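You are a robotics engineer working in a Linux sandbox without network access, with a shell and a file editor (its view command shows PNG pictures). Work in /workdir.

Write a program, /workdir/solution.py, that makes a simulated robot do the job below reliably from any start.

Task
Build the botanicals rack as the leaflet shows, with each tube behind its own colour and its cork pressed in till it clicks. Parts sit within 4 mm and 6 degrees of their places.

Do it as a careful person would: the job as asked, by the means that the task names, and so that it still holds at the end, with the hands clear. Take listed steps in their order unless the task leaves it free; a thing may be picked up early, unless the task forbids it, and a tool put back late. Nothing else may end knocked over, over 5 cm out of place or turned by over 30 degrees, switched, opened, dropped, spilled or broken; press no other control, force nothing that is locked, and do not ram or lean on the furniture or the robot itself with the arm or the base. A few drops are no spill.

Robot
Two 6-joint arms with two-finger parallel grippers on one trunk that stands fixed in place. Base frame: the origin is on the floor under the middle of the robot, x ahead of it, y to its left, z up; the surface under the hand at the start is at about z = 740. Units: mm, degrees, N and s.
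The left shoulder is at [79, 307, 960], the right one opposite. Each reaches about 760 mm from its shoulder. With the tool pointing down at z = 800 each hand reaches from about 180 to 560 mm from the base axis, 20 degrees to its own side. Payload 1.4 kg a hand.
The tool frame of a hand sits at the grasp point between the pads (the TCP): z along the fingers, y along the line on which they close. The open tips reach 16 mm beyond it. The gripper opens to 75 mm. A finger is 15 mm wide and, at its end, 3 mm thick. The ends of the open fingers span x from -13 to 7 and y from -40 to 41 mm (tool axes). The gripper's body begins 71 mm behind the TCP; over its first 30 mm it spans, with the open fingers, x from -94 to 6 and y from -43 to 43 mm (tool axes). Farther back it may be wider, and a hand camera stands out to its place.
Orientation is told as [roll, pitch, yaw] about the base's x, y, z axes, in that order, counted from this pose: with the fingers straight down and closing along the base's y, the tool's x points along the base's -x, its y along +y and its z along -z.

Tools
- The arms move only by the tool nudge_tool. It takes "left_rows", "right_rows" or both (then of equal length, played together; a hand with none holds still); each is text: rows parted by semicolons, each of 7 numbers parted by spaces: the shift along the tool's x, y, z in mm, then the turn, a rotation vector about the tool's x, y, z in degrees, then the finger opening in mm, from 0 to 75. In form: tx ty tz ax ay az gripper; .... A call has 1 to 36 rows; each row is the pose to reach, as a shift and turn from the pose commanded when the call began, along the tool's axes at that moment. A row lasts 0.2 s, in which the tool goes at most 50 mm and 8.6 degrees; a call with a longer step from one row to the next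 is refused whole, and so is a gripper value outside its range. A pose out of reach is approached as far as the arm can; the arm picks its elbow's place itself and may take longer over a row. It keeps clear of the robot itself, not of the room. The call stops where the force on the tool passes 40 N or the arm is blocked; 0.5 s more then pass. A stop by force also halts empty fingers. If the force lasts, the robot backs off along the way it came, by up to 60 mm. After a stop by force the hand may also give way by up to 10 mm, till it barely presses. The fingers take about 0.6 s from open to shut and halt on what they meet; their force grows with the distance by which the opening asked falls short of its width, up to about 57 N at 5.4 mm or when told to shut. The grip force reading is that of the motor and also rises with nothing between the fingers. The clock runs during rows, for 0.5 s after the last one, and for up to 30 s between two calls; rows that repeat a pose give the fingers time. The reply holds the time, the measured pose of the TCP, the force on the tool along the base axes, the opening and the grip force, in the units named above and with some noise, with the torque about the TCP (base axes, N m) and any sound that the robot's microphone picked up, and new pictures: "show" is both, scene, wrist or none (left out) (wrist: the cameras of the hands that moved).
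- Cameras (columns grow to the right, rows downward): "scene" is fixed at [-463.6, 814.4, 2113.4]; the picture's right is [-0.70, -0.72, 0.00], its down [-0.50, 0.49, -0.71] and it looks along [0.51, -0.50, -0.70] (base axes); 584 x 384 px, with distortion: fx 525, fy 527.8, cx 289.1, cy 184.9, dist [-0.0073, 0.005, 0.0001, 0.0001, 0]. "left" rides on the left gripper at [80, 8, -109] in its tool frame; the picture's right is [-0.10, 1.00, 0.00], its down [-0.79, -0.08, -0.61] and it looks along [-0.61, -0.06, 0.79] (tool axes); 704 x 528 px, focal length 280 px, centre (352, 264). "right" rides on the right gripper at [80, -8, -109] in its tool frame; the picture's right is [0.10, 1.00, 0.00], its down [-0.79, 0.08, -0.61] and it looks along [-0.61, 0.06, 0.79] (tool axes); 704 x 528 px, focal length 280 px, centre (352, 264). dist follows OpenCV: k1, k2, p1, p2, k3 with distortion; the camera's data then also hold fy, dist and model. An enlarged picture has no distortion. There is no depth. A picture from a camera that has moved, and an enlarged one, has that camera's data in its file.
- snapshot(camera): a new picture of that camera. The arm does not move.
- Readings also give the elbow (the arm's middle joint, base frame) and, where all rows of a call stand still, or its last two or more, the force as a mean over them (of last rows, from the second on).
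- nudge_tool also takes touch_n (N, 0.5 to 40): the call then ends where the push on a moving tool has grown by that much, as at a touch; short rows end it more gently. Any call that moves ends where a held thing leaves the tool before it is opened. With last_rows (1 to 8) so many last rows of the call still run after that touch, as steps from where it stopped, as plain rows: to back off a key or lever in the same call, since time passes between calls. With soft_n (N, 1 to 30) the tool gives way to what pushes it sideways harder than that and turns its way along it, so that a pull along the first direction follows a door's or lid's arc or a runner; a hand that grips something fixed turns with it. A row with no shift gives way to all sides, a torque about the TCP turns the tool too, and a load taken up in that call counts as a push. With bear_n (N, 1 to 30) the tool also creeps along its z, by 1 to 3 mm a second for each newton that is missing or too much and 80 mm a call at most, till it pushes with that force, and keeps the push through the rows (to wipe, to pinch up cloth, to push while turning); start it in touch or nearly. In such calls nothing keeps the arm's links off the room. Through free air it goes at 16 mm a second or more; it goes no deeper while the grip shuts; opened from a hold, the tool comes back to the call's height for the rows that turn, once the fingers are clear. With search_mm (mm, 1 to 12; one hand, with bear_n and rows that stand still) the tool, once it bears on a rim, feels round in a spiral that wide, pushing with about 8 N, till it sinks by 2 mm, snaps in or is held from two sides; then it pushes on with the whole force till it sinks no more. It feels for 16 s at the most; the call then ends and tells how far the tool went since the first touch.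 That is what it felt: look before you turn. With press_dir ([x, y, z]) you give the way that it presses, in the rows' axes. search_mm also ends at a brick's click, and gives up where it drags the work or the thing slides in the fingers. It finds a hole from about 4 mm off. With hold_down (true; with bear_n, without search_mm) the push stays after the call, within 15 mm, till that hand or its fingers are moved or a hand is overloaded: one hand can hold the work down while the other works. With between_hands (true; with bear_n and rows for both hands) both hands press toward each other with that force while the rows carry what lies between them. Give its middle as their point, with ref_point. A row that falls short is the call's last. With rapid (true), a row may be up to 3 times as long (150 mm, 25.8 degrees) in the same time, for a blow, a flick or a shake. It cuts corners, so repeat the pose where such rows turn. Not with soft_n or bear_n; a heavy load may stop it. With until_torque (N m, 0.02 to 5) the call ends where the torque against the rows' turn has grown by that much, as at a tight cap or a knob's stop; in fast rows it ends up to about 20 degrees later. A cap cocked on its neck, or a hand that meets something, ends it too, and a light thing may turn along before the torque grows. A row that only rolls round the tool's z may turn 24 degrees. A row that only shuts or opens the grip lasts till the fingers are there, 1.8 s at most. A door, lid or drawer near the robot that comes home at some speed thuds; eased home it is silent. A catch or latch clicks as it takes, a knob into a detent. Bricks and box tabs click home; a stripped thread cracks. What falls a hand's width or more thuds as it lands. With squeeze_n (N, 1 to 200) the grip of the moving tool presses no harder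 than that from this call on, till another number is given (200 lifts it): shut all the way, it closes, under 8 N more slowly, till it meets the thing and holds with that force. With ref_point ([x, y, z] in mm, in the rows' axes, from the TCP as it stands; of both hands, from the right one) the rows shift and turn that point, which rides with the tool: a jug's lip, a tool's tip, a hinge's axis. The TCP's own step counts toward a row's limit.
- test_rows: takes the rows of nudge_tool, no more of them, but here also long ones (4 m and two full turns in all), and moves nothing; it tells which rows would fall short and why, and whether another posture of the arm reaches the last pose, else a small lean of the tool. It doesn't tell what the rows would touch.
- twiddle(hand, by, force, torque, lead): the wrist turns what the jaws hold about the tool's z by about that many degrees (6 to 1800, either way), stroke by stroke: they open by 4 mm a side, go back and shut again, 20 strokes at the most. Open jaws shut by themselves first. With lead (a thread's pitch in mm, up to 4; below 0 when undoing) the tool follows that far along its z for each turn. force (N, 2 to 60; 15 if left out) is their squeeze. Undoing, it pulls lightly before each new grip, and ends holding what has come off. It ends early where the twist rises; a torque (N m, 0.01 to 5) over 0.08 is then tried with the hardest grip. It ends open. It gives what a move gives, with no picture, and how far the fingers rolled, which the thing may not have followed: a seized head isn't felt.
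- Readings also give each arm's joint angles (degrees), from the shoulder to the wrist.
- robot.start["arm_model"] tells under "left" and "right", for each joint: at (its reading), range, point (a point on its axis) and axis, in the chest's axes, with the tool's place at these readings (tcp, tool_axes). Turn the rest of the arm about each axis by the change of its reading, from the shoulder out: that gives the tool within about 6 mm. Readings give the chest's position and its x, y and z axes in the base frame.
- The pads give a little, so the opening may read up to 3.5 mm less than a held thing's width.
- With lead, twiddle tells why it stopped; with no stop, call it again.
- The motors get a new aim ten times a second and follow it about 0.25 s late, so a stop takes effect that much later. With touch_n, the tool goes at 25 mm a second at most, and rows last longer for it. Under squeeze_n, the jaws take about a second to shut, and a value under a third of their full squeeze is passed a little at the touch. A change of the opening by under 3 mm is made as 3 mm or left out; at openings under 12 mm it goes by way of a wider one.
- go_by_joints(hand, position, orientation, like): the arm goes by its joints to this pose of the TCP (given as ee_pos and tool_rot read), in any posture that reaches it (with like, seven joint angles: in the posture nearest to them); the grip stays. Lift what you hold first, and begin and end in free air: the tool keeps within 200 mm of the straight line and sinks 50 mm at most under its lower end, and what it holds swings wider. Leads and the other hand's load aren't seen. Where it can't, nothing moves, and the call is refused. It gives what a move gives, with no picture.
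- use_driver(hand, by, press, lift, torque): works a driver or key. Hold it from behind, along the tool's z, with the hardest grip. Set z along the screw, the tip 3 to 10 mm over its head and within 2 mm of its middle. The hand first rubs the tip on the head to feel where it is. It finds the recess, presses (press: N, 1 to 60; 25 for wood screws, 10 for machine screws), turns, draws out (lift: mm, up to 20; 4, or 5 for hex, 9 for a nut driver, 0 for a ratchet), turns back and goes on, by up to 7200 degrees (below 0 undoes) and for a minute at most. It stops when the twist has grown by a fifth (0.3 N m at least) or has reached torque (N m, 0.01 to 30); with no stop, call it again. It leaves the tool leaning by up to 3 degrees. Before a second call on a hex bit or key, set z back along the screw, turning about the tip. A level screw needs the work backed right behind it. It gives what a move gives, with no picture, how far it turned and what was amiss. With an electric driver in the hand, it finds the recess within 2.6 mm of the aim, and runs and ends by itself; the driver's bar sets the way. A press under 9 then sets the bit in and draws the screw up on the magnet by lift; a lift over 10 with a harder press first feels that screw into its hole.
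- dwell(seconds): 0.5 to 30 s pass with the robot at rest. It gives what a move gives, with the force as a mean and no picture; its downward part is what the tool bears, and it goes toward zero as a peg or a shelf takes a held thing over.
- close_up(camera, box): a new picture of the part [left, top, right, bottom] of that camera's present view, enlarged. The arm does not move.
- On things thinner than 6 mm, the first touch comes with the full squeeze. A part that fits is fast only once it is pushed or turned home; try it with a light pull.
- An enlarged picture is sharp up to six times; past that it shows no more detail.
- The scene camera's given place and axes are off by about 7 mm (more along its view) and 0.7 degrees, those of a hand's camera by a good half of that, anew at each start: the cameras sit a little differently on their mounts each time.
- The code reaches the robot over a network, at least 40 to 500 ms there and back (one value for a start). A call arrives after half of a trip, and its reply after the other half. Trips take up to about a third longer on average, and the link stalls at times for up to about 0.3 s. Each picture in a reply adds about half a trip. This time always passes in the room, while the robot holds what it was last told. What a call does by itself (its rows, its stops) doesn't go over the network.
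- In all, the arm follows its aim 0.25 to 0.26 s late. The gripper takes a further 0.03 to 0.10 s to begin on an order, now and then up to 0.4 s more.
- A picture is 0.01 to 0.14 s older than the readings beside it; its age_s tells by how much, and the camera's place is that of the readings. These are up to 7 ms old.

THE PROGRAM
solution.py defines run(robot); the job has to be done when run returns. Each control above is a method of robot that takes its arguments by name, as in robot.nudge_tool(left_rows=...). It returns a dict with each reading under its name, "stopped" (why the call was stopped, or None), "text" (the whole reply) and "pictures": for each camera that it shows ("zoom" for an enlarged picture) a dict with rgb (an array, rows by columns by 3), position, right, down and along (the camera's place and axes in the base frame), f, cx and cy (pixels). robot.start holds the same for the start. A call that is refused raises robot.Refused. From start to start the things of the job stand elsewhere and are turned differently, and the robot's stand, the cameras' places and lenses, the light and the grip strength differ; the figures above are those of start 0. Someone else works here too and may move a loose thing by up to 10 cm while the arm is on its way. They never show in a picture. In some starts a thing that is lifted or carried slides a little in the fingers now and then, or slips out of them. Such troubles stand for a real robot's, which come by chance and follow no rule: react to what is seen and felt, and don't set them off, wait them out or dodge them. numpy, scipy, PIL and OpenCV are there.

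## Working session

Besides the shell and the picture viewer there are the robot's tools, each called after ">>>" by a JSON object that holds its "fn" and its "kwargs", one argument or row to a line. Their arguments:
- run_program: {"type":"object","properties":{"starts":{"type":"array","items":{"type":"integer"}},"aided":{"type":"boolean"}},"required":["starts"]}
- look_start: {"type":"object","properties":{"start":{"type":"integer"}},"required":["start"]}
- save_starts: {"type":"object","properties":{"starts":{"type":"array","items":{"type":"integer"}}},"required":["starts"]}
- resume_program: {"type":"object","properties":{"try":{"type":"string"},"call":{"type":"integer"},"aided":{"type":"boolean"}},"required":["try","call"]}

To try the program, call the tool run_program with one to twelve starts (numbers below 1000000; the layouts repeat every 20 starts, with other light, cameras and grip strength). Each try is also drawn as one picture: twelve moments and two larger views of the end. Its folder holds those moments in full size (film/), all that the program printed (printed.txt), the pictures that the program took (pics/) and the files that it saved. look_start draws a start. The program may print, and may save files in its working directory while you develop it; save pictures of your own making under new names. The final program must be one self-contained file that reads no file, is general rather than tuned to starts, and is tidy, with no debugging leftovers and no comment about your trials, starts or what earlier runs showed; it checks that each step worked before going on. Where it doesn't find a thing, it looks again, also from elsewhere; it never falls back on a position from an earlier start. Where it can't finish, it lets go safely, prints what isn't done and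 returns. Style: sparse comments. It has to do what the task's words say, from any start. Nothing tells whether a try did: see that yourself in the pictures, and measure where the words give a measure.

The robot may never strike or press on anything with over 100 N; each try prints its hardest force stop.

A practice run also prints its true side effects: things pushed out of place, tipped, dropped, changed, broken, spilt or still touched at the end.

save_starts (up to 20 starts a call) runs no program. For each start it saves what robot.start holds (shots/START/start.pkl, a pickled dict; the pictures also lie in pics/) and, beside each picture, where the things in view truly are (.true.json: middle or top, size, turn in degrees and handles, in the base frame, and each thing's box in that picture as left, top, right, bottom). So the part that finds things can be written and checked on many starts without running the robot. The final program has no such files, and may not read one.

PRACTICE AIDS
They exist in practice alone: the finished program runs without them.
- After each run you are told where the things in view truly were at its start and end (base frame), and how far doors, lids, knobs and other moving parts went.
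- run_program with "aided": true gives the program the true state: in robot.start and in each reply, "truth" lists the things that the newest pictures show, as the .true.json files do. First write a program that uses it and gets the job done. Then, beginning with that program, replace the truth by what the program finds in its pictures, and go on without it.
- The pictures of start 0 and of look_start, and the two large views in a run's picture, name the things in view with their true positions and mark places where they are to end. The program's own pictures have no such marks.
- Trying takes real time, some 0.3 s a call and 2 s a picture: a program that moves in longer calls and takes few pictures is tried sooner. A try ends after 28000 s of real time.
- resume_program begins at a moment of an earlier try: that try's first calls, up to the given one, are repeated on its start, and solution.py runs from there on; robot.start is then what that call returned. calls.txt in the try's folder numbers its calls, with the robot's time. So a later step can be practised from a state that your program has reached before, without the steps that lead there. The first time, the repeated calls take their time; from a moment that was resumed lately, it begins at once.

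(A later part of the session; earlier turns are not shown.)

```bash
cd /workdir; ls dev; wc -l dev/p*.py; cat dev/build.sh; cat dev/p1_geom.py dev/p2_see.py
```

```text
build.sh
dbg.py
e1.py
e2.py
e3.py
e4.py
explib.py
fing.pkl
fing2.pkl
fingfit.py
kdata.pkl
kin.py
l.sh
lib.py
mont.py
off.py
old_p7.py
p1_geom.py
p2_see.py
p3_things.py
p4_robot.py
p5_scene.py
p6_plan.py
p7_job.py
v.py
x10.py
x11.py
x12.py
x13.py
x14.py
x5.py
x6.py
x7.py
x8.py
x9.py
  176 dev/p1_geom.py
  383 dev/p2_see.py
  145 dev/p3_things.py
  236 dev/p4_robot.py
  117 dev/p5_scene.py
  156 dev/p6_plan.py
  558 dev/p7_job.py
 1771 total
#!/bin/bash
cd /workdir; cat dev/p[1-9]_*.py $(for f in "$@"; do echo dev/$f.py; done) > solution.py; python3 -m py_compile solution.py && wc -l solution.py
"""Builds the botanicals rack: sides, rail, tubes, corks, pestle."""
import copy
import functools
import itertools
import re

import cv2
import numpy as np
from scipy.optimize import linear_sum_assignment
from scipy.spatial.transform import Rotation

TABLE = 740.0
HANDS = ("left", "right")
SIGN = {"left": 1, "right": -1}
UP = np.array([0.0, 0.0, 1.0])
DOWNWARD = np.diag([-1.0, 1.0, -1.0])
DEG = np.pi / 180
norm = np.linalg.norm


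# ---------------------------------------------------------------- geometry

def cross(a, b):
    return np.array([a[1] * b[2] - a[2] * b[1], a[2] * b[0] - a[0] * b[2], a[0] * b[1] - a[1] * b[0]])


def exp_rot(v):
    return cv2.Rodrigues(np.asarray(v, float).reshape(3, 1))[0]


def log_rot(R):
    return Rotation.from_matrix(R).as_rotvec()


def rot_y(degrees):
    return exp_rot([0, degrees * DEG, 0])


def rot_z(degrees):
    return exp_rot([0, 0, degrees * DEG])


def frame(R=None, p=(0, 0, 0)):
    T = np.eye(4)
    T[:3, 3] = p
    if R is not None:
        T[:3, :3] = R
    return T


def shift(x=0.0, y=0.0, z=0.0):
    return frame(None, (x, y, z))


def inv(T):
    return frame(T[:3, :3].T, -T[:3, :3].T @ T[:3, 3])


def apply(T, points):
    return np.asarray(points, float) @ T[:3, :3].T + T[:3, 3]


def step_frame(x):
    return frame(exp_rot(x[:3]), x[3:6])


def frame_step(T):
    return np.r_[log_rot(T[:3, :3]), T[:3, 3]]


def adjoint(T):
    """Carries a small step (turn, shift) from T's own axes to its parent's."""
    R, A = T[:3, :3], np.zeros((6, 6))
    A[:3, :3] = A[3:, 3:] = R
    A[3:, :3] = np.cross(T[:3, 3], R.T).T
    return A


def standing(x, y, yaw, z=TABLE):
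    return frame(rot_z(yaw), (x, y, z))


def yaw_of(T):
    return np.degrees(np.arctan2(T[1, 0], T[0, 0]))


def lean_of(T):
    return np.degrees(np.arccos(np.clip(T[2, 2], -1, 1)))


def wrap(angle, period=360):
    return (angle + period / 2) % period - period / 2


def unit(v):
    return v / (norm(v, axis=-1, keepdims=True) + 1e-12)


def tool_pose(p, yaw=0.0, tilt=0.0):
    """Fingers down, leaning by tilt so that they point along the heading yaw."""
    return frame(rot_z(yaw) @ rot_y(-tilt) @ DOWNWARD, p)


def between(A, B, t):
    turn = log_rot(A[:3, :3].T @ B[:3, :3])
    return frame(A[:3, :3] @ exp_rot(turn * t), A[:3, 3] + t * (B[:3, 3] - A[:3, 3]))


def orthonormal(M):
    u, _, vt = np.linalg.svd(M)
    return u @ vt


def spread(turn, move):
    """Information matrix of a pose known to so many degrees and millimetres."""
    return np.diag(1 / np.r_[np.ones(3) * turn * DEG, np.ones(3) * move] ** 2)


def angle_about(axis, u, v):
    u, v = u - axis * (axis @ u), v - axis * (axis @ v)
    return np.arctan2(axis @ cross(u, v), u @ v)


def screw(point, axis, turn):
    R = exp_rot(axis * turn)
    return frame(R, point - R @ point)


class Chain:
    """Kinematics of one arm, from the robot's own arm model."""
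    JOINTS = [0, 1, 3, 4, 5, 6]

    def __init__(self, start, hand):
        model = start["arm_model"][hand]
        chest = frame(np.array(start["chest axes"]).T, start["chest position"])
        self.at = np.array(model["at"])[self.JOINTS]
        self.range = np.array(model["range"])[self.JOINTS]
        self.points = P = apply(chest, np.array(model["point"])[self.JOINTS])
        self.axes = A = unit(np.array(model["axis"])[self.JOINTS] @ chest[:3, :3].T)
        self.home = frame(orthonormal(chest[:3, :3] @ np.array(model["tool_axes"]).T),
                          apply(chest, model["tcp"]))
        self.wrist = P[5] + A[5] * (A[5] @ (P[4] - P[5]))

    def forward(self, q):
        """The tool's pose, and each joint's point and axis."""
        T, points, axes = np.eye(4), [], []
        for point, axis, turn in zip(self.points, self.axes, (q - self.at) * DEG):
            points.append(apply(T, point))
            axes.append(T[:3, :3] @ axis)
            T = T @ screw(point, axis, turn)
        return T @ self.home, np.array(points), np.array(axes)

    def solve(self, T):
        """Joint angles for a pose; out of reach, those of the stretched arm."""
        P, A, M = self.points, self.axes, T @ inv(self.home)
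        swing = angle_about(A[0], self.wrist - P[0], apply(M, self.wrist) - P[0])
        M = screw(P[0], A[0], -swing) @ M
        pitch = angle_about(A[1], A[5], M[:3, :3] @ A[5])
        R = exp_rot(A[1] * pitch)
        upper, fore = P[2] - P[1], P[3] - P[2]
        span = apply(M, self.wrist) - R @ (self.wrist - P[3]) - P[1]
        cos = (span @ span - upper @ upper - fore @ fore) / (2 * norm(upper) * norm(fore))
        bent = angle_about(A[1], upper, fore)
        elbow = np.sign(bent) * np.arccos(np.clip(cos, -1, 1)) - bent
        shoulder = angle_about(A[1], upper + exp_rot(A[1] * elbow) @ fore, span)
        R = R.T @ M[:3, :3]
        lean = angle_about(A[4], A[5], R @ A[5])
        roll = angle_about(A[5], A[4], exp_rot(-A[4] * lean) @ R @ A[4])
        turns = [swing, shoulder, elbow, pitch - shoulder - elbow, lean, roll]
        q = self.at + np.degrees(turns)
        q[[3, 5]] = wrap(q[[3, 5]])
        return q

    def room(self, q):
        """Degrees left to the nearest limit, keeping off the stretched elbow and the folded wrist."""
        return (np.minimum(q - self.range[:, 0], self.range[:, 1] - q) - [0, 0, 28, 0, 25, 0]).min()


# ------------------------------------------------- pictures and edge fitting
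# An edge sample is a row: point, direction, outward direction, kind of contrast.

ANY, DARK, LIGHT, WARM = range(4)
COLOURS = {
    "slate": lambda v, r, g: (-0.4 - v, 0.1 - r - g, r + 0.35, g + 0.45),
    "wood": lambda v, r, g: (2 * r + 0.3 * np.clip(v, -1.2, 0) - 0.225, g - 0.02, (1.05 - g) / 2),
    "vivid": lambda v, r, g: (np.hypot(r, 0.7 * g) - 0.28,),
    "blue": lambda v, r, g: (-0.38 - g, -0.05 - r),
    "brown": lambda v, r, g: (r - 0.08, g - 0.3, 0.95 - g),
    "pink": lambda v, r, g: (r - 0.2, -0.05 - g),
    "yellow": lambda v, r, g: (g - 0.85, r + 0.2, 0.25 - r),
    "green": lambda v, r, g: (-0.22 - r, g - 0.15),
    "white": lambda v, r, g: (v + 0.7, -0.06 - r - g, r + 0.3, g + 0.35),
}


class View:
    """A hand camera's picture; cam is the best guess of where it was taken."""

    def __init__(self, picture, hand, q, tool, width):
        self.rgb = picture["rgb"].astype(np.float32)
        self.f = picture["f"]
        self.centre = np.array([picture["cx"], picture["cy"]]) - 0.5
        self.size = np.array(self.rgb.shape[1::-1])
        self.hand, self.q, self.tool, self.width = hand, q, tool, width
        self.cam = self.mount = self.free = None
        self.grey = self.rgb @ np.float32([0.35, 0.5, 0.15])
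        soft = np.log(cv2.GaussianBlur(self.rgb, (0, 0), 0.9) + 4)
        self.tones = soft @ np.float32([[0.35, 1, 0], [0.5, -1, 1], [0.15, 0, -1]])
        self.warm = self.tones[..., 1] + self.tones[..., 2]
        self.table, self.maps = None, {}

    def pixels(self, X):
        return X[..., :2] / np.maximum(X[..., 2:], 1) * self.f + self.centre

    def project(self, points):
        return self.pixels(apply(inv(self.cam), points))

    def on_level(self, uv, z):
        ray = self.cam[:3, :3] @ np.r_[(np.asarray(uv) - self.centre) / self.f, 1]
        return self.cam[:3, 3] + ray * (z - self.cam[2, 3]) / min(ray[2], -1e-3)

    def set_mount(self, mount):
        """Also marks the pixels that the gripper hides."""
        self.mount = mount
        hidden = np.zeros(self.rgb.shape[:2], np.uint8)
        for part in gripper_parts(self.width, SIGN[self.hand]):
            uv = np.clip(self.pixels(apply(inv(mount), part)), -9000, 9000)
            cv2.fillConvexPoly(hidden, cv2.convexHull(np.int32(uv.round())), 1)
        grow = 2 * int(self.f / 200) + 3
        self.free = 1 - cv2.dilate(hidden, np.ones((grow, grow), np.uint8)).astype(np.float32)

    def table_tone(self):
        """Brightness, red over green and green over blue (logarithms) of the bare table."""
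        uv, seen = self.level(TABLE, np.array([230.0, -420.0]), (55, 140), 6)
        tones = sample(self.tones, uv)[seen > 0.9]
        if len(tones) < 60:
            tones = self.tones.reshape(-1, 3)[::50]
        low, high = np.percentile(tones[:, 0], [45, 85])
        return np.median(tones[(tones[:, 0] >= low) & (tones[:, 0] <= high)], 0)

    def colour(self, name):
        """How well each pixel fits a colour, from -1 to 1, judged against the table."""
        if name not in self.maps:
            if self.table is None:
                self.table = self.table_tone()
            fit = np.min(COLOURS[name](*np.moveaxis(self.tones - self.table, -1, 0)), axis=0)
            self.maps[name] = np.clip(fit * 10, -1, 1).astype(np.float32)
        return self.maps[name]

    def level(self, z, corner, shape, step):
        """Pixels of a level grid at height z, and where that grid is in sight."""
        grid = np.moveaxis(np.indices(shape), 0, -1) * step + corner
        X = apply(inv(self.cam), np.dstack([grid, np.full(shape, z)]))
        uv = self.pixels(X)
        return uv, sample(self.free, uv) * (X[..., 2] > 20)


def sample(image, uv):
    if not uv.size:
        return np.zeros(uv.shape[:-1] + image.shape[2:])
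    flat = np.clip(uv, -9999, 9999).astype(np.float32)
    flat = flat.reshape(-1, flat.shape[-2] if flat.ndim > 2 else 1, 2)
    out = cv2.remap(image, flat[..., 0], flat[..., 1], cv2.INTER_LINEAR)
    return out.reshape(uv.shape[:-1] + image.shape[2:])


def box_corners(xs, ys, zs):
    return np.array(list(itertools.product(xs, ys, zs)), float)


def gripper_parts(width, sign):
    """Convex pieces of the gripper in the tool's axes."""
    tip = [[6, 0, 16], [-5, 0, 16], [6, 3.3, 13], [6, 7.5, -12], [6, 0, -12], [-29, 0, -12]]
    root = [[6, 7.5, -12], [6, 0, -12], [-29, 0, -12], [-62, 0, -48], [6, 24, -50],
            [6, 25, -66], [6, 0, -66], [-62, 25, -66]]
    parts = [(np.array(piece) + [0, width / 2, 0]) * [1, side, 1]
             for side in (-1, 1) for piece in (tip, root)]
    parts.append(box_corners((4, -90), (sign * (width / 2 - 40), sign * (width / 2 + 25)), (-58, -72)))
    parts.append(box_corners((-4, -90), (-44, 44), (-62, -100)))
    return parts


def line(a, b, out, kind, pitch=4.0, margin=1.5):
    a, b = np.array(a, float), np.array(b, float)
    length = norm(b - a)
    n = max(1, int((length - 2 * margin) / pitch + 0.5))
    along = margin + (np.arange(n) + 0.5) / n * (length - 2 * margin)
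    rest = np.r_[(b - a) / length, out, kind]
    return np.c_[a + along[:, None] * rest[:3], np.tile(rest, (n, 1))]


def moved(T, rows):
    return np.c_[apply(T, rows[:, :3]), rows[:, 3:6] @ T[:3, :3].T, rows[:, 6:9] @ T[:3, :3].T, rows[:, 9]]


def rectangle(x, y, z, hx, hy, kind, pitch=4.0):
    return np.vstack(
        [line((x + s * hx, y - hy, z), (x + s * hx, y + hy, z), (s, 0, 0), kind, pitch) for s in (-1, 1)]
        + [line((x - hx, y + s * hy, z), (x + hx, y + s * hy, z), (0, s, 0), kind, pitch) for s in (-1, 1)])


def arc(x, y, z, r, kind, start=0.0, end=2 * np.pi, n=16, rise=0.0):
    a = start + (np.arange(n) + 0.5) / n * (end - start)
    c, s, o = np.cos(a), np.sin(a), np.zeros(n)
    return np.c_[x + r * c, y + r * s, z + o, -s, c, o, c, s, rise + o, kind + o]


def rounded(rows, eye, radius):
    """Moves outline samples of sharp edges to where an edge of this radius shows."""
    across = unit(np.cross(rows[:, 3:6], rows[:, :3] - eye))
    across *= np.sign((across * rows[:, 6:9]).sum(1, keepdims=True))
    rows[:, :3] += radius * (across - rows[:, 6:9])
    return rows


def box_edges(low, high, eye, kind, inner=None, pitch=4.0, radius=0.0):
    """Outline of a box seen from eye; with inner, also the edges between seen faces."""
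    ends, rows = (np.array(low, float), np.array(high, float)), [np.zeros((0, 10))]
    for i, j, si, sj in itertools.product(range(3), range(3), (0, 1), (0, 1)):
        if i >= j:
            continue
        seen = [(eye[k] - ends[s][k]) * (2 * s - 1) > 0 for k, s in ((i, si), (j, sj))]
        if not any(seen) or (all(seen) and inner is None):
            continue
        a, b, out = ends[0].copy(), ends[1].copy(), np.zeros(3)
        a[i] = b[i] = ends[si][i]
        a[j] = b[j] = ends[sj][j]
        out[i], out[j] = 2 * si - 1, 2 * sj - 1
        if all(seen):
            rows.append(line(a - 0.3 * radius * out, b - 0.3 * radius * out, out, inner, pitch))
        else:
            rows.append(rounded(line(a, b, out, kind, pitch), eye, radius))
    return np.vstack(rows)


def facing(r, eye):
    """The span of angles over which an upright cylinder of radius r faces the eye."""
    heading, half = np.arctan2(eye[1], eye[0]), np.arccos(min(r / norm(eye[:2]), 1))
    return heading - half, heading + half


def flanks(r, low, high, eye, kind, pitch=3.0, r_high=None):
    """The two straight outlines of an upright cylinder or cone."""
    r_high = r if r_high is None else r_high
    level = r + (r_high - r) * (eye[2] - low) / (high - low)
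    if norm(eye[:2]) < abs(level) + 2:
        return np.zeros((0, 10))
    outs = [np.array([np.cos(a), np.sin(a), 0]) for a in facing(level, eye)]
    return np.vstack([line(r * o + low * UP, r_high * o + high * UP, o, kind, pitch, 0.5) for o in outs])


def rim(r, z, eye, kind, near, rise, n=10):
    """The near or far part of a cylinder's rim; rise tells whether the cylinder ends upward there."""
    a, b = facing(r, eye)
    a, b = (a, b) if near else (b, a + 2 * np.pi)
    rows = arc(0, 0, z, r, kind, a, b, max(1, round(n * (b - a) / np.pi)), rise)
    if near == (rise * (eye[2] - z) > 0):
        rows[:, 6:9] = rise * UP
    return rows


def hides(solids, eye, points):
    """Which points lie behind any of the solids (pose, low, high, round) seen from eye."""
    hidden = np.zeros(len(points), bool)
    for T, low, high, is_round in solids:
        o = apply(inv(T), eye)
        d = apply(inv(T), points) - o + 1e-9
        t0, t1 = (np.array(low) - o) / d, (np.array(high) - o) / d
        enter, leave = np.minimum(t0, t1).max(1), np.maximum(t0, t1).min(1)
        if is_round:
            a, b = (d[:, :2] ** 2).sum(1), d[:, :2] @ o[:2]
            gap = b * b - a * (o[:2] @ o[:2] - high[0] ** 2)
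            root = np.sqrt(np.maximum(gap, 0))
            enter = np.maximum(enter, (-b - root) / a)
            leave = np.where(gap > 0, np.minimum(leave, (root - b) / a), -1)
        hidden |= (enter < leave) & (leave > 0) & (enter < 1 - 0.7 / norm(d, axis=1))
    return hidden


def find_edges(view, uv, along, out, kinds, reach):
    """Offset along out (pixels) and clearness of the best edge near each sample."""
    step = max(0.5, reach / 16)
    s = np.arange(-int(reach / step) - 4, int(reach / step) + 5) * step
    spots = uv[:, None] + s[None, :, None] * out[:, None]
    offsets = np.array([-2, -1, 0, 1, 2]) * max(0.8, view.f / 500)
    grey, warm = (sum(sample(image, spots + k * along[:, None]) for k in offsets) / 5
                  for image in (view.grey, view.warm))

    def slope(p):
        return (p[:, 4:] + 2 * p[:, 3:-1] - 2 * p[:, 1:-3] - p[:, :-4]) / 4

    dg, dw, level = slope(grey), slope(warm), (grey[:, 4:] + grey[:, :-4]) / 2 + 25
    s, kinds = s[2:-2], kinds[:, None]
    sharp = np.select([kinds == DARK, kinds == LIGHT, kinds == WARM],
                      [dg / level, -dg / level, abs(dg) / level * 0.6 - dw * 0.8],
                      np.hypot(dg / level, dw * 0.6))
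    peak = (sharp[:, 1:-1] >= sharp[:, :-2]) & (sharp[:, 1:-1] >= sharp[:, 2:])
    score = np.sqrt(np.clip(sharp[:, 1:-1], 0, None)) * np.exp(-0.5 * (s[1:-1] / reach) ** 2) * peak
    i, rows = score.argmax(1) + 1, np.arange(len(uv))
    tied = np.where((kinds == DARK) | (kinds == LIGHT), sharp * level / level[rows, i][:, None], sharp)
    a, b, c = tied[rows, i - 1], tied[rows, i], tied[rows, i + 1]
    offset = s[i] + step * np.clip((a - c) / np.minimum(2 * (a - 2 * b + c), -1e-6), -1.5, 1.5)
    return offset, np.clip((b - 0.015) / 0.05, 0, 1) * (score.max(1) > 0)


def in_sight(view, T, edges, solids):
    """The samples of a thing at pose T that show, with their pixels and directions."""
    to_cam = inv(view.cam) @ T
    X = apply(to_cam, edges[:, :3])
    uv = view.pixels(X)
    along = unit(view.pixels(apply(to_cam, edges[:, :3] + 0.2 * edges[:, 3:6])) - uv)
    out = along[:, ::-1] * [1, -1]
    outward = view.pixels(apply(to_cam, edges[:, :3] + 0.2 * edges[:, 6:9])) - uv
    out *= np.where((out * outward).sum(1) < 0, -1, 1)[:, None]
    keep = (X[:, 2] > 15) & ((uv > 5) & (uv < view.size - 6)).all(1)
    if view.free is not None:
        for side in (-2, 2):
            keep &= sample(view.free, uv + side * out) > 0.5
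    keep &= ~hides(solids, view.cam[:3, 3], apply(T, edges[:, :3]))
    return edges[keep], uv[keep], along[keep], out[keep]


def edge_matches(view, T, edges, solids, reach):
    """Pairs the samples of a thing at pose T with edges in the picture."""
    edges, uv, along, out = in_sight(view, T, edges, solids)
    if not len(edges):
        return edges[:, :3], uv, out, np.zeros(0)
    offset, clear = find_edges(view, uv, along, out, edges[:, 9], reach)
    return edges[:, :3], uv + offset[:, None] * out, out, clear


def snap(views, T, edges_of, steps, solids, grain, doubt=0.0):
    """Tries a grid of steps, grain millimetres apart, and keeps the one whose outline stands out most."""
    score = -doubt - 1e-3 * norm(steps - np.eye(4), axis=(1, 2))
    for view in views:
        edges, uv, _, out = in_sight(view, T, edges_of(apply(inv(T), view.cam[:3, 3])), solids)
        if len(edges) < 8:
            continue
        edges, out = edges[::1 + len(edges) // 120], out[::1 + len(edges) // 120]
        to_cam = inv(view.cam) @ T @ steps
        X = edges[:, :3] @ to_cam[:, :3, :3].transpose(0, 2, 1) + to_cam[:, None, :3, 3]
        uv, across = view.pixels(X), out * np.maximum(0.6 * grain * view.f / np.maximum(X[..., 2:], 30), 1.5)
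        change = sample(view.tones, uv + across) - sample(view.tones, uv - across)
        light, warm, kinds = change[..., 0], change[..., 1] + change[..., 2], edges[:, 9]
        sharp = np.select([kinds == DARK, kinds == LIGHT, kinds == WARM],
                          [light, -light, 0.3 * abs(light) - warm], 0.4 * norm(change, axis=-1))
        seen = sample(view.free, uv + across) * sample(view.free, uv - across)
        score += (np.tanh(sharp / 0.3) * seen).sum(1)
    return T @ steps[score.argmax()]


def step_grid(*ranges):
    """All steps from six lists: turns about x, y, z (degrees), shifts along them."""
    return np.array([step_frame(np.r_[np.array(x[:3]) * DEG, x[3:]]) for x in itertools.product(*ranges)])


class Fit:
    """A fitted pose: info is what the pictures alone tell, good the share of edges met."""

    def __init__(self, T, info, good, count, strength):
        self.T, self.info, self.good, self.count, self.strength = T, info, good, count, strength


def fit_pose(views, T, edges_of, prior, reaches=(6, 3, 2), solids=(), anchor=None):
    """Moves a thing's pose until its edges lie on those in the views."""
    anchor = T if anchor is None else anchor
    for reach in reaches:
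        matches = []
        for view in views:
            zoom = view.f / 280
            edges = edges_of(apply(inv(T), view.cam[:3, 3]))
            matches.append((view, zoom ** 0.5) + edge_matches(
                view, T, edges, solids, reach * zoom ** (1 if reach > 2 else 0.6)))
        for scale in (reach / 2, reach / 3, reach / 5, reach / 5):
            info, pull, met, count, strength = np.zeros((6, 6)), np.zeros(6), 0.0, 0, 0.0
            for view, coarse, P, target, out, clear in matches:
                to_cam = inv(view.cam) @ T
                X = apply(to_cam, P)
                miss = ((view.pixels(X) - target) * out).sum(1) / coarse
                G = np.c_[out, -(out * X[:, :2]).sum(1) / X[:, 2]] * view.f / X[:, 2:] / coarse
                G = G @ to_cam[:3, :3]
                jac = np.c_[np.cross(P, G), G]
                weight = clear / (1 + (miss / scale) ** 2) ** 1.5 / (2.5 * scale) ** 2
                info += jac.T @ (jac * weight[:, None])
                pull += jac.T @ (weight * miss)
                met += ((abs(miss) < 0.9) & (clear > 0.2)).sum()
                count += len(P)
                strength += clear @ np.exp(-miss ** 2)
            T = T @ step_frame(-np.linalg.solve(info + prior, pull + prior @ frame_step(inv(anchor) @ T)))
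    return Fit(T, info, met / max(count, 1), count, strength / max(count, 1))


def search(views, probes, low, high, step, yaws, count=3, apart=25):
    """Best (score, pose) places for a thing, told by probes (colour, point, weight)."""
    pad = int(max(norm(p[:2]) for _, p, _ in probes) / step) + 2
    shape = np.int32((np.array(high) - low) / step) + 1
    levels = {}
    for name, z in {(name, p[2]) for name, p, _ in probes}:
        total, votes = 0, 0
        for view in views:
            uv, seen = view.level(TABLE + z, np.array(low) - pad * step, tuple(shape + 2 * pad), step)
            total, votes = total + sample(view.colour(name), uv) * seen, votes + seen
        levels[name, z] = total / np.maximum(votes, 1)
    scores = np.zeros((len(yaws), *shape), np.float32)
    for score, yaw in zip(scores, yaws):
        cells = np.int32(np.round(apply(frame(rot_z(yaw)), [p for _, p, _ in probes]) / step)) + pad
        for (name, p, weight), (i, j, _) in zip(probes, cells):
            score += weight * levels[name, p[2]][i:i + shape[0], j:j + shape[1]]
    best, turn = cv2.GaussianBlur(scores.max(0), (0, 0), 0.7), scores.argmax(0)
    found = []
    for _ in range(count):
        i, j = np.unravel_index(best.argmax(), best.shape)
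        found.append((best[i, j] / sum(abs(w) for _, _, w in probes),
                      standing(low[0] + i * step, low[1] + j * step, yaws[turn[i, j]])))
        cv2.circle(best, (int(j), int(i)), int(apart / step), -1e3, -1)
    return found


def probes_at(name, weight, xs, ys, zs):
    return [(name, tuple(p), weight) for p in box_corners(xs, ys, zs)]


# ------------------------------------------------------ the camera's mount

FINGER_OUTLINE = (
    (-1, -1, [[6.07, -3.28, 11.87], [5.99, -5.07, 2.0], [6.18, -7.51, -12.47], [6.21, -19.4, -41.1]]),
    (-1, 1, [[9.13, -0.66, 14.13], [-4.3, -0.22, 15.53], [-17.85, -0.36, 1.24], [-37.33, -1.68, -20.17]]),
    (1, 1, [[5.91, 3.03, 11.82], [5.94, 6.9, -9.99], [6.16, 7.48, -13.09], [6.12, 13.92, -28.36],
            [5.99, 22.12, -47.59]]),
    (1, -1, [[4.49, 0.03, 15.63], [-5.03, -0.07, 15.44], [-17.83, -0.1, 0.69], [-30.99, 0.83, -13.56],
             [-39.91, 1.43, -23.57]]))


def finger_edges(width, hand):
    rows = []
    for side, out, corners in FINGER_OUTLINE:
        corners = (np.array(corners) + [0, side * width / 2, 0]) * [1, SIGN[hand], 1]
        rows += [line(a, b, (0, out * SIGN[hand], 0), DARK, 3, 0.5) for a, b in zip(corners, corners[1:])]
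    return np.vstack(rows)


def fit_mount(views, nominal):
    """The camera's pose in the tool's axes, from the open fingers' outline."""
    edges = finger_edges(np.mean([v.width for v in views]), views[0].hand)
    shifts = box_corners(np.arange(-11, 12), np.arange(-11, 12), np.arange(-22, 23, 2))
    X = apply(inv(nominal), edges[:, :3])
    score = 0
    for view in views:
        uv = view.pixels(X)
        along = unit(view.pixels(apply(inv(nominal), edges[:, :3] + edges[:, 3:6])) - uv)
        out = along[:, ::-1] * [1, -1]
        out *= 2 * np.sign(out[:, :1] * edges[:, 7:8])
        light = np.log(cv2.GaussianBlur(view.grey, (0, 0), 1.2) + 10)
        uv = view.pixels(X - shifts[:, None])
        score = score + np.clip(sample(light, uv + out) - sample(light, uv - out), -0.3, 0.6).mean(1)
    guess = nominal @ shift(*shifts[score.argmax()])
    for view in views:
        view.cam, view.free = np.eye(4), None
    return inv(fit_pose(views, inv(guess), lambda eye: edges, spread(0.25, 8), (3, 2, 2)).T)
```

```bash
cd /workdir; cat dev/p3_things.py dev/p4_robot.py
```

```text
# ------------------------------------------------------------- the parts
# Each part's own frame stands in the middle of its underside.

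BASE_TOP, SLOT_X, SHOULDER = 24.0, 140.0, 77.0
SLOT_FLOOR, HOLE_FLOOR = 10.0, 10.0
HOLES = np.array([-105.0, -63.0, -21.0, 21.0, 63.0, 105.0])
LABELS = ("blue", "brown", "pink", "yellow", "green", "white")
BLOCK_PLACES = box_corners((-55, 0, 55), (-30, 30), [5])
BAND = (93.0, 109.0)
BASE_MARKS = np.vstack(
    [rectangle(0, -35, BASE_TOP + 0.2, 126, 11, LIGHT)]
    + [rectangle(s * SLOT_X, 0, BASE_TOP, 7.65, 25.7, DARK, 3) for s in (-1, 1)]
    + [arc(x, 0, BASE_TOP, 13.5, DARK) for x in HOLES])
RAIL_MARKS = np.vstack(
    [rectangle(s * SLOT_X, 0, 12, 7.75, 11.6, ANY, 3) for s in (-1, 1)]
    + [arc(x, 0, 12, 13.5, ANY) for x in HOLES])


def block_of(x, y, low, high):
    return (-x, -y, low), (x, y, high), False


def rod(r, low, high):
    return (-r, -r, low), (r, r, high), True


def unhidden(edges, eye, solid):
    return edges[~hides([(np.eye(4), *solid)], eye, edges[:, :3])]


def base_edges(eye):
    return np.vstack([box_edges((-160, -50, 0), (160, 50, BASE_TOP), eye, DARK), BASE_MARKS])


def rail_edges(eye):
    return np.vstack([box_edges((-160, -25, 0), (160, 25, 12), eye, WARM, radius=0.3), RAIL_MARKS])


def block_edges(eye):
    return box_edges((-85, -56, 0), (85, 56, 36), eye, WARM)


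def side_edges(eye):
    """The short edges across the thickness are sampled more closely: they alone tell the place along the face."""
    body = box_edges((-7, -25, 0), (7, 25, SHOULDER), eye, WARM, ANY, 1.2, 1.2)
    body = body[(abs(body[:, 1]) > 12) | (body[:, 2] < SHOULDER - 2)]
    tenon = box_edges((-7, -11.1, SHOULDER), (7, 11.1, 92), eye, ANY, ANY, 1.2, 1.2)
    edges = np.vstack([unhidden(body, eye, block_of(7, 11.1, SHOULDER, 92)), tenon[tenon[:, 2] > SHOULDER + 1.5]])
    return edges[(abs(edges[:, 3]) > 0.5) | (np.arange(len(edges)) % 3 == 0)]


def cork_edges(eye):
    stem = np.vstack([flanks(9.8, 1, 11, eye, WARM, 2), rim(9.8, 0.5, eye, WARM, True, -1)])
    return np.vstack([unhidden(stem, eye, rod(13.5, 11, 26)), flanks(13.5, 11, 24, eye, WARM, 2),
                      rim(13.5, 11, eye, ANY, True, -1), rim(13.5, 24.1, eye, ANY, True, 1),
                      rim(12.3, 26, eye, WARM, False, 1, 14)])


def band_edges(eye):
    return np.vstack([flanks(12.75, *BAND, eye, ANY, 2), rim(12.75, BAND[0], eye, ANY, True, -1, 18),
                      rim(12.75, BAND[1], eye, LIGHT, True, 1, 22), rim(12.75, BAND[1], eye, ANY, False, 1, 22)])


def tube_edges(eye):
    """The glass hardly shows: the band and the contents stand for the tube."""
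    contents = np.vstack([flanks(10.8, 3, BAND[0], eye, ANY, 6), rim(10.8, 1.8, eye, ANY, True, -1, 30)])
    return np.vstack([band_edges(eye), unhidden(contents, eye, rod(12.75, *BAND))])


def pestle_edges(eye):
    return np.vstack([flanks(12.2, 9, 100, eye, ANY, 4), flanks(12.2, 100, 124, eye, ANY, r_high=13),
                      rim(10.8, 0, eye, ANY, True, -1, 22), rim(11, 133, eye, ANY, False, 1, 18)])


def leaflet_edges(eye):
    return np.vstack([line((-210, 0, 0), (210, 0, 0), (0, -1, 0), ANY, 6)]
                     + [line((s * 210, 0, 0), (s * 210, 96, 265), (s, 0, 0), ANY, 6) for s in (-1, 1)])


def ring(name, weight, r, z, n=6):
    return [(name, (r * np.cos(a), r * np.sin(a), z), weight) for a in np.arange(n) * 2 * np.pi / n]


class Kind:
    """What one sort of part looks like. Its look repeats every period degrees (0: round)."""

    def __init__(self, name, edges, solids, probes, period, turn_step=0, sure=1.1):
        self.name, self.edges, self.solids, self.probes = name, edges, solids, probes
        self.period, self.sure = period, sure
        self.yaws = np.arange(0, period, turn_step) if period else [0]
        self.corners = np.vstack([box_corners(*zip(low, high)) for low, high, _ in solids])
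        self.height = self.corners[:, 2].max()
        self.apart = 22 if self.corners[:, 0].max() < 50 else 60
        turns = np.arange(-3, 4) * turn_step / 2.5 if period else [0]
        self.steps = step_grid([0], [0], turns, np.arange(-12, 13, 3), np.arange(-12, 13, 3), [0])


BASE = Kind("base", base_edges, [block_of(160, 50, 0, BASE_TOP)],
            [p for name, x in zip(LABELS, HOLES) for p in probes_at(name, 1, (x - 8, x + 8), (-39, -31), [BASE_TOP])]
            + probes_at("slate", 0.6, np.linspace(-145, 145, 7), (-12, 15, 38), [BASE_TOP])
            + probes_at("slate", -0.6, np.linspace(-120, 120, 4), (-75, 75), [0]), 360, 3)
RAIL = Kind("rail", rail_edges, [block_of(160, 25, 0, 12)],
            probes_at("wood", 1, np.linspace(-152, 152, 9), (-19, 19), [12])
            + probes_at("wood", -1, np.linspace(-150, 150, 7), (-42, 42), [6])
            + probes_at("wood", -2, (-176, 176), (-12, 12), [6]), 180, 3, 1.4)
BLOCK = Kind("block", block_edges, [block_of(85, 56, 0, 36)],
             probes_at("wood", 1, (-78, -27, 27, 78), (-49, 0, 49), [36])
             + probes_at("vivid", 1, (-78, -27, 27, 78), (-49, 49), [36])
             + probes_at("vivid", 1.5, (-55, 0, 55), (-30, 30), (70, 106))
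             + probes_at("wood", -1, np.linspace(-70, 70, 3), (-85, 85), [18])
             + probes_at("wood", -1, (-112, 112), (-35, 0, 35), [18]), 180, 5, 1.0)
SIDE = Kind("side", side_edges, [block_of(7, 25, 0, SHOULDER), block_of(7, 11.1, SHOULDER, 92)],
            probes_at("wood", 1, [0], (-20, 0, 20), (6, 40, 72)) + probes_at("wood", 2, [0], [0], [88])
            + probes_at("wood", -0.4, (-24, 24), (-12, 12), (6, 72))
            + probes_at("wood", -0.4, [0], (-42, 42), (6, 72)), 180, 15, 1.2)
CORK = Kind("cork", cork_edges, [rod(9.8, 0, 11), rod(13.5, 11, 26)],
            ring("wood", 1, 8, 22) + ring("wood", -0.75, 26, 16, 8), 0, 0, 1.3)
TUBE = Kind("tube", tube_edges, [rod(12.7, 0, 125)], [], 0)
PESTLE = Kind("pestle", pestle_edges, [rod(12.2, 0, 100), rod(13, 100, 137)], [], 0)
LEAFLET = Kind("leaflet", leaflet_edges,
               [((-210, 0.36 * z, z), (210, 193 - 0.36 * z, z + 22), False) for z in range(0, 264, 22)],
               [p for z in (8, 50, 130) for p in probes_at("white", 1, np.linspace(-195, 195, 7), [0.36 * z], [z])]
               + probes_at("white", -1.5, np.linspace(-195, 195, 7), [-14], [0])
               + probes_at("white", -2, (-228, 228), (10, 30), [0]), 360, 3, 0.9)
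LEAFLET.yaws = np.arange(-130, -49, 3)
PLATFORM = Kind("platform", None, [((-90, -440, -150), (157, 440, -98), False)], [], 0)
AREA = np.array([190.0, -580.0]), np.array([680.0, 500.0])
ON_TABLE = np.diag(1 / np.r_[0.5 * DEG, 0.5 * DEG, 10 * DEG, 15, 15, 3] ** 2)


def fit_standing(view, kind, T, solids=(), prior=ON_TABLE):
    """Finds a thing that stands within about 12 mm of T."""
    T = snap([view], T, kind.edges, kind.steps, solids, 3)
    return fit_pose([view], T, kind.edges, prior, (6, 4, 3, 2, 2), solids)


def search_base(view, solids=()):
    best = None
    for _, T in search([view], BASE.probes, (220, -300), (680, 260), 4, BASE.yaws, 2):
        fit = fit_pose([view], T, base_edges, spread(4, 20), (14, 10, 7, 5, 3, 2, 2), solids)
        if best is None or fit.good * fit.count > best.good * best.count:
            best = fit
    return best


# ------------------------------------------------------------- the arms

class Trouble(Exception):
    """A step did not work."""


class Calibration:
    """Where the arms truly are against their readings, learned from things on the table.

    Per arm: joint offsets, joint gains, a step of the whole arm, a shift of the tool.
    The last three states are the base's x, y and yaw, which tie both arms together."""
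    SIGMA = np.r_[0.8, 1.2, 1.2, 2.5, 2.5, 2.5, [0.3] * 6, 0.4, 0.8, 0.2, 7, 7, 7, 2, 2, 3]
    USUAL = np.array([0, 20, 90, 60, 90, 0])
    PIVOT = shift(400, 0, TABLE)
    WOBBLE = np.linalg.inv(spread(0.22, 0.9))

    def __init__(self, start):
        self.chains = {hand: Chain(start, hand) for hand in HANDS}
        self.span = {"left": slice(0, 21), "right": slice(21, 42)}
        self.reset()

    def reset(self):
        self.x = np.zeros(45)
        self.P = np.diag(np.r_[self.SIGMA, self.SIGMA, 300, 300, 300] ** 2)

    def errors(self, hand, x=None):
        x = (self.x if x is None else x)[self.span[hand]]
        whole = self.PIVOT @ step_frame(np.r_[x[12:15] * DEG, x[15:18]]) @ inv(self.PIVOT)
        return x[:6] - x[6:12] * self.USUAL / 30, 1 + x[6:12] / 30, whole, shift(*x[18:])

    def actual(self, hand, q, x=None):
        """The tool's true pose at these joint readings."""
        offsets, gains, whole, tip = self.errors(hand, x)
        return whole @ self.chains[hand].forward(q * gains + offsets)[0] @ tip

    def angles(self, hand, T):
        """The joint readings at which the tool truly is at T."""
        offsets, gains, whole, tip = self.errors(hand)
        return (self.chains[hand].solve(inv(whole) @ T @ inv(tip)) - offsets) / gains

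    def set_base(self, T):
        self.x[42:] = T[0, 3], T[1, 3], yaw_of(T)

    def learn(self, view, fit, is_base=False):
        """Takes in a thing that stands on the table; False if it does not agree."""
        held = inv(view.cam @ inv(view.mount)) @ fit.T
        rows = list(range(6)) if is_base else [0, 1, 5]

        def miss(x):
            T = self.actual(view.hand, view.q, x) @ held
            level = standing(*x[42:]) if is_base else standing(T[0, 3], T[1, 3], yaw_of(T))
            return frame_step(inv(level) @ T)[rows]

        carry = adjoint(inv(held))
        noise = carry @ self.WOBBLE @ carry.T + 4 * np.linalg.inv(fit.info + spread(30, 100))
        x = self.x
        for _ in range(2):
            error = miss(x)
            H = np.zeros((len(rows), 45))
            for i in np.r_[self.span[view.hand], 42:45]:
                H[:, i] = (miss(x + 0.01 * np.eye(45)[i]) - error) / 0.01
            error = error + H @ (self.x - x)
            weight = np.linalg.inv(H @ self.P @ H.T + noise[np.ix_(rows, rows)])
            gain = self.P @ H.T @ weight
            x = self.x - gain @ error
        if error @ weight @ error > 10 * len(rows):
            return False
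        self.x, self.P = x, self.P - gain @ H @ self.P
        self.P = (self.P + self.P.T) / 2
        return True


def camera_pose(picture):
    axes = np.array([picture["right"], picture["down"], picture["along"]], float).T
    return frame(orthonormal(axes), picture["position"])


class Link:
    """The robot's controls and its latest readings."""

    def __init__(self, robot):
        self.robot, self.reply, self.clicked = robot, robot.start, False

    def call(self, name, **arguments):
        try:
            reply = getattr(self.robot, name)(**arguments)
        except self.robot.Refused as refusal:
            raise Trouble(f"the robot refused {name}: {refusal}")
        if "left_ee_pos" in reply:
            self.reply = reply
        self.clicked |= bool(re.search(r"heard:.*(snap|click)", reply["text"]))
        return reply


class Arm:
    """One arm with its camera. Poses given to it and told by it are true ones."""
    PLAY = 0.11
    DRAG = np.array([0.1, 0.2, 0.12, 0.19, 0.23, 0.17])
    SPRINGS = np.array([80, 80, 80, 10, 10, 10]) * 1000 * DEG

    def __init__(self, link, calibration, hand):
        self.link, self.calibration, self.hand = link, calibration, hand
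        self.chain = calibration.chains[hand]
        self.command = self.reading = self.told()
        self.q = self.chain.solve(self.reading)
        self.opening, self.slack, self.hold = 75.0, 0.0, None
        self.mount = self.nominal = inv(self.reading) @ camera_pose(link.reply["pictures"][hand])

    def get(self, name):
        return np.array(self.link.reply[f"{self.hand}_{name}"], float)

    def told(self):
        R = Rotation.from_euler("xyz", self.get("tool_rot"), degrees=True).as_matrix()
        return frame(R @ DOWNWARD, self.get("ee_pos"))

    def note(self, reading):
        """Takes in a reading. The arm follows its first motor only beyond that joint's play."""
        q = self.chain.solve(reading)
        self.slack = np.clip(self.q[0] - q[0], -self.PLAY, self.PLAY)
        q[0] += self.slack
        self.reading, self.q = reading, q

    def pose(self):
        return self.calibration.actual(self.hand, self.q)

    def width(self):
        return float(self.get("gripper_width"))

    def room(self, T):
        return self.chain.room(self.calibration.angles(self.hand, T))

    def stretch(self):
        """By how many degrees each joint is commanded beyond where it is."""
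        return self.chain.solve(self.command) - self.chain.solve(self.reading)

    def levers(self, point):
        """Each joint's torque for a unit force at the point."""
        _, points, axes = self.chain.forward(self.q)
        return np.cross(axes, point - points)

    def lead(self):
        """How far the command lies beyond the tool."""
        return self.command[:3, 3] - self.reading[:3, 3]

    def load(self):
        """The force with which the joints' springs bear down."""
        give = self.levers(self.reading[:3, 3]) / self.SPRINGS[:, None]
        return -np.linalg.lstsq(give, self.stretch(), rcond=None)[0][2]

    def bears(self):
        return self.lead()[2] < -5.5 and self.load() > 2.2

    def play(self, commands, **options):
        rows = [frame_step(inv(self.command) @ T) for T in commands]
        text = "; ".join(" ".join(f"{value:.4f}" for value in (*row[3:], *row[:3] / DEG, self.opening))
                         for row in rows)
        reply = self.link.call("nudge_tool", **{f"{self.hand}_rows": text}, **options)
        self.note(self.told())
        self.command = self.reading if reply["stopped"] else commands[-1]
        return reply

    def glide(self, B, pace, rest=2, **options):
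        """Moves the command to B on a straight line, smoothly, so that the soft arm does not swing."""
        A = self.command
        step = frame_step(inv(A) @ B)
        length = max(norm(step[3:]) / pace, norm(step[:3]) / DEG / min(6.5, pace / 3))
        speed = np.convolve(np.ones(max(int(np.ceil(length)), 2)), np.ones(3))
        commands = [between(A, B, t) for t in np.cumsum(speed) / speed.sum()] + [B] * rest
        for first in range(0, len(commands), 36):
            reply = self.play(commands[first:first + 36], **options)
            if reply["stopped"]:
                break
        return reply

    def move(self, T, pace=30.0, **options):
        """Goes to T through free air, allowing for the joints' friction and play."""
        q = self.calibration.angles(self.hand, T)
        way = np.clip((q - self.q) / 0.15, -1, 1)
        q[0] += way[0] * self.PLAY - (1 - abs(way[0])) * self.slack
        reply = self.glide(self.chain.forward(q + way * self.DRAG)[0], pace, **options)
        if not reply["stopped"]:
            sag = self.stretch() - way * self.DRAG
            sag -= 0.75 * np.clip(sag, -0.45, 0.45)
            self.command = self.chain.forward(self.chain.solve(self.command) - sag)[0]
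        return reply

    def nudge(self, way, pace=10.0, rest=2):
        return self.glide(shift(*way) @ self.command, pace, rest)

    def push(self, force, point):
        """Stays where it is and bears with this force at the point."""
        q = self.chain.solve(self.reading) + self.levers(point) @ force / self.SPRINGS
        q = np.clip(q, self.chain.range[:, 0] + 1, self.chain.range[:, 1] - 1)
        return self.glide(self.chain.forward(q)[0], 8)

    def grip(self, opening):
        self.opening = float(opening)
        return self.play([self.command] * 3)

    def settle(self, T, within=1.0, turned=0.7, tries=6):
        """Goes to T and trims the place until the readings agree; tells how far off it stays."""
        self.move(T, 10)
        for attempt in range(tries + 1):
            miss = T[:3, 3] - self.pose()[:3, 3]
            square = norm(frame_step(inv(self.pose()) @ T)[:3]) < turned * DEG
            say('   settle', miss, norm(frame_step(inv(self.pose()) @ T)[:3]) / DEG)  #D
            if attempt == tries or (square and norm(miss) < within):
                return norm(miss)
            if square:
                self.nudge(0.7 * miss)
            else:
                self.move(T, 10)

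    def place_view(self, view):
        view.set_mount(self.mount)
        view.cam = self.calibration.actual(self.hand, view.q) @ self.mount
        return view

    def view_of(self, picture):
        self.note(camera_pose(picture) @ inv(self.nominal))
        return self.place_view(View(picture, self.hand, self.q, self.reading, self.width()))

    def look(self):
        return self.view_of(self.link.call("snapshot", camera=self.hand)["pictures"][self.hand])

    def look_closely(self, points, border=14):
        """An enlarged picture of the part of the view that holds these points."""
        X = apply(inv(self.pose() @ self.mount), points)
        uv = np.clip(X[:, :2] / np.maximum(X[:, 2:], 20) * 280 + [352, 264], 0, [704, 528])
        half = np.clip(((uv.max(0) - uv.min(0)) / 2 + border) @ np.diag([1, 4 / 3]), 80, 352).max()
        half = np.array([4, 3]) * int(half / 4)
        middle = np.int32(np.clip((uv.max(0) + uv.min(0)) / 2, half, [704, 528] - half))
        box = [int(v) for v in np.r_[middle - half, middle + half]]
        return self.view_of(self.link.call("close_up", camera=self.hand, box=box)["pictures"]["zoom"])
```

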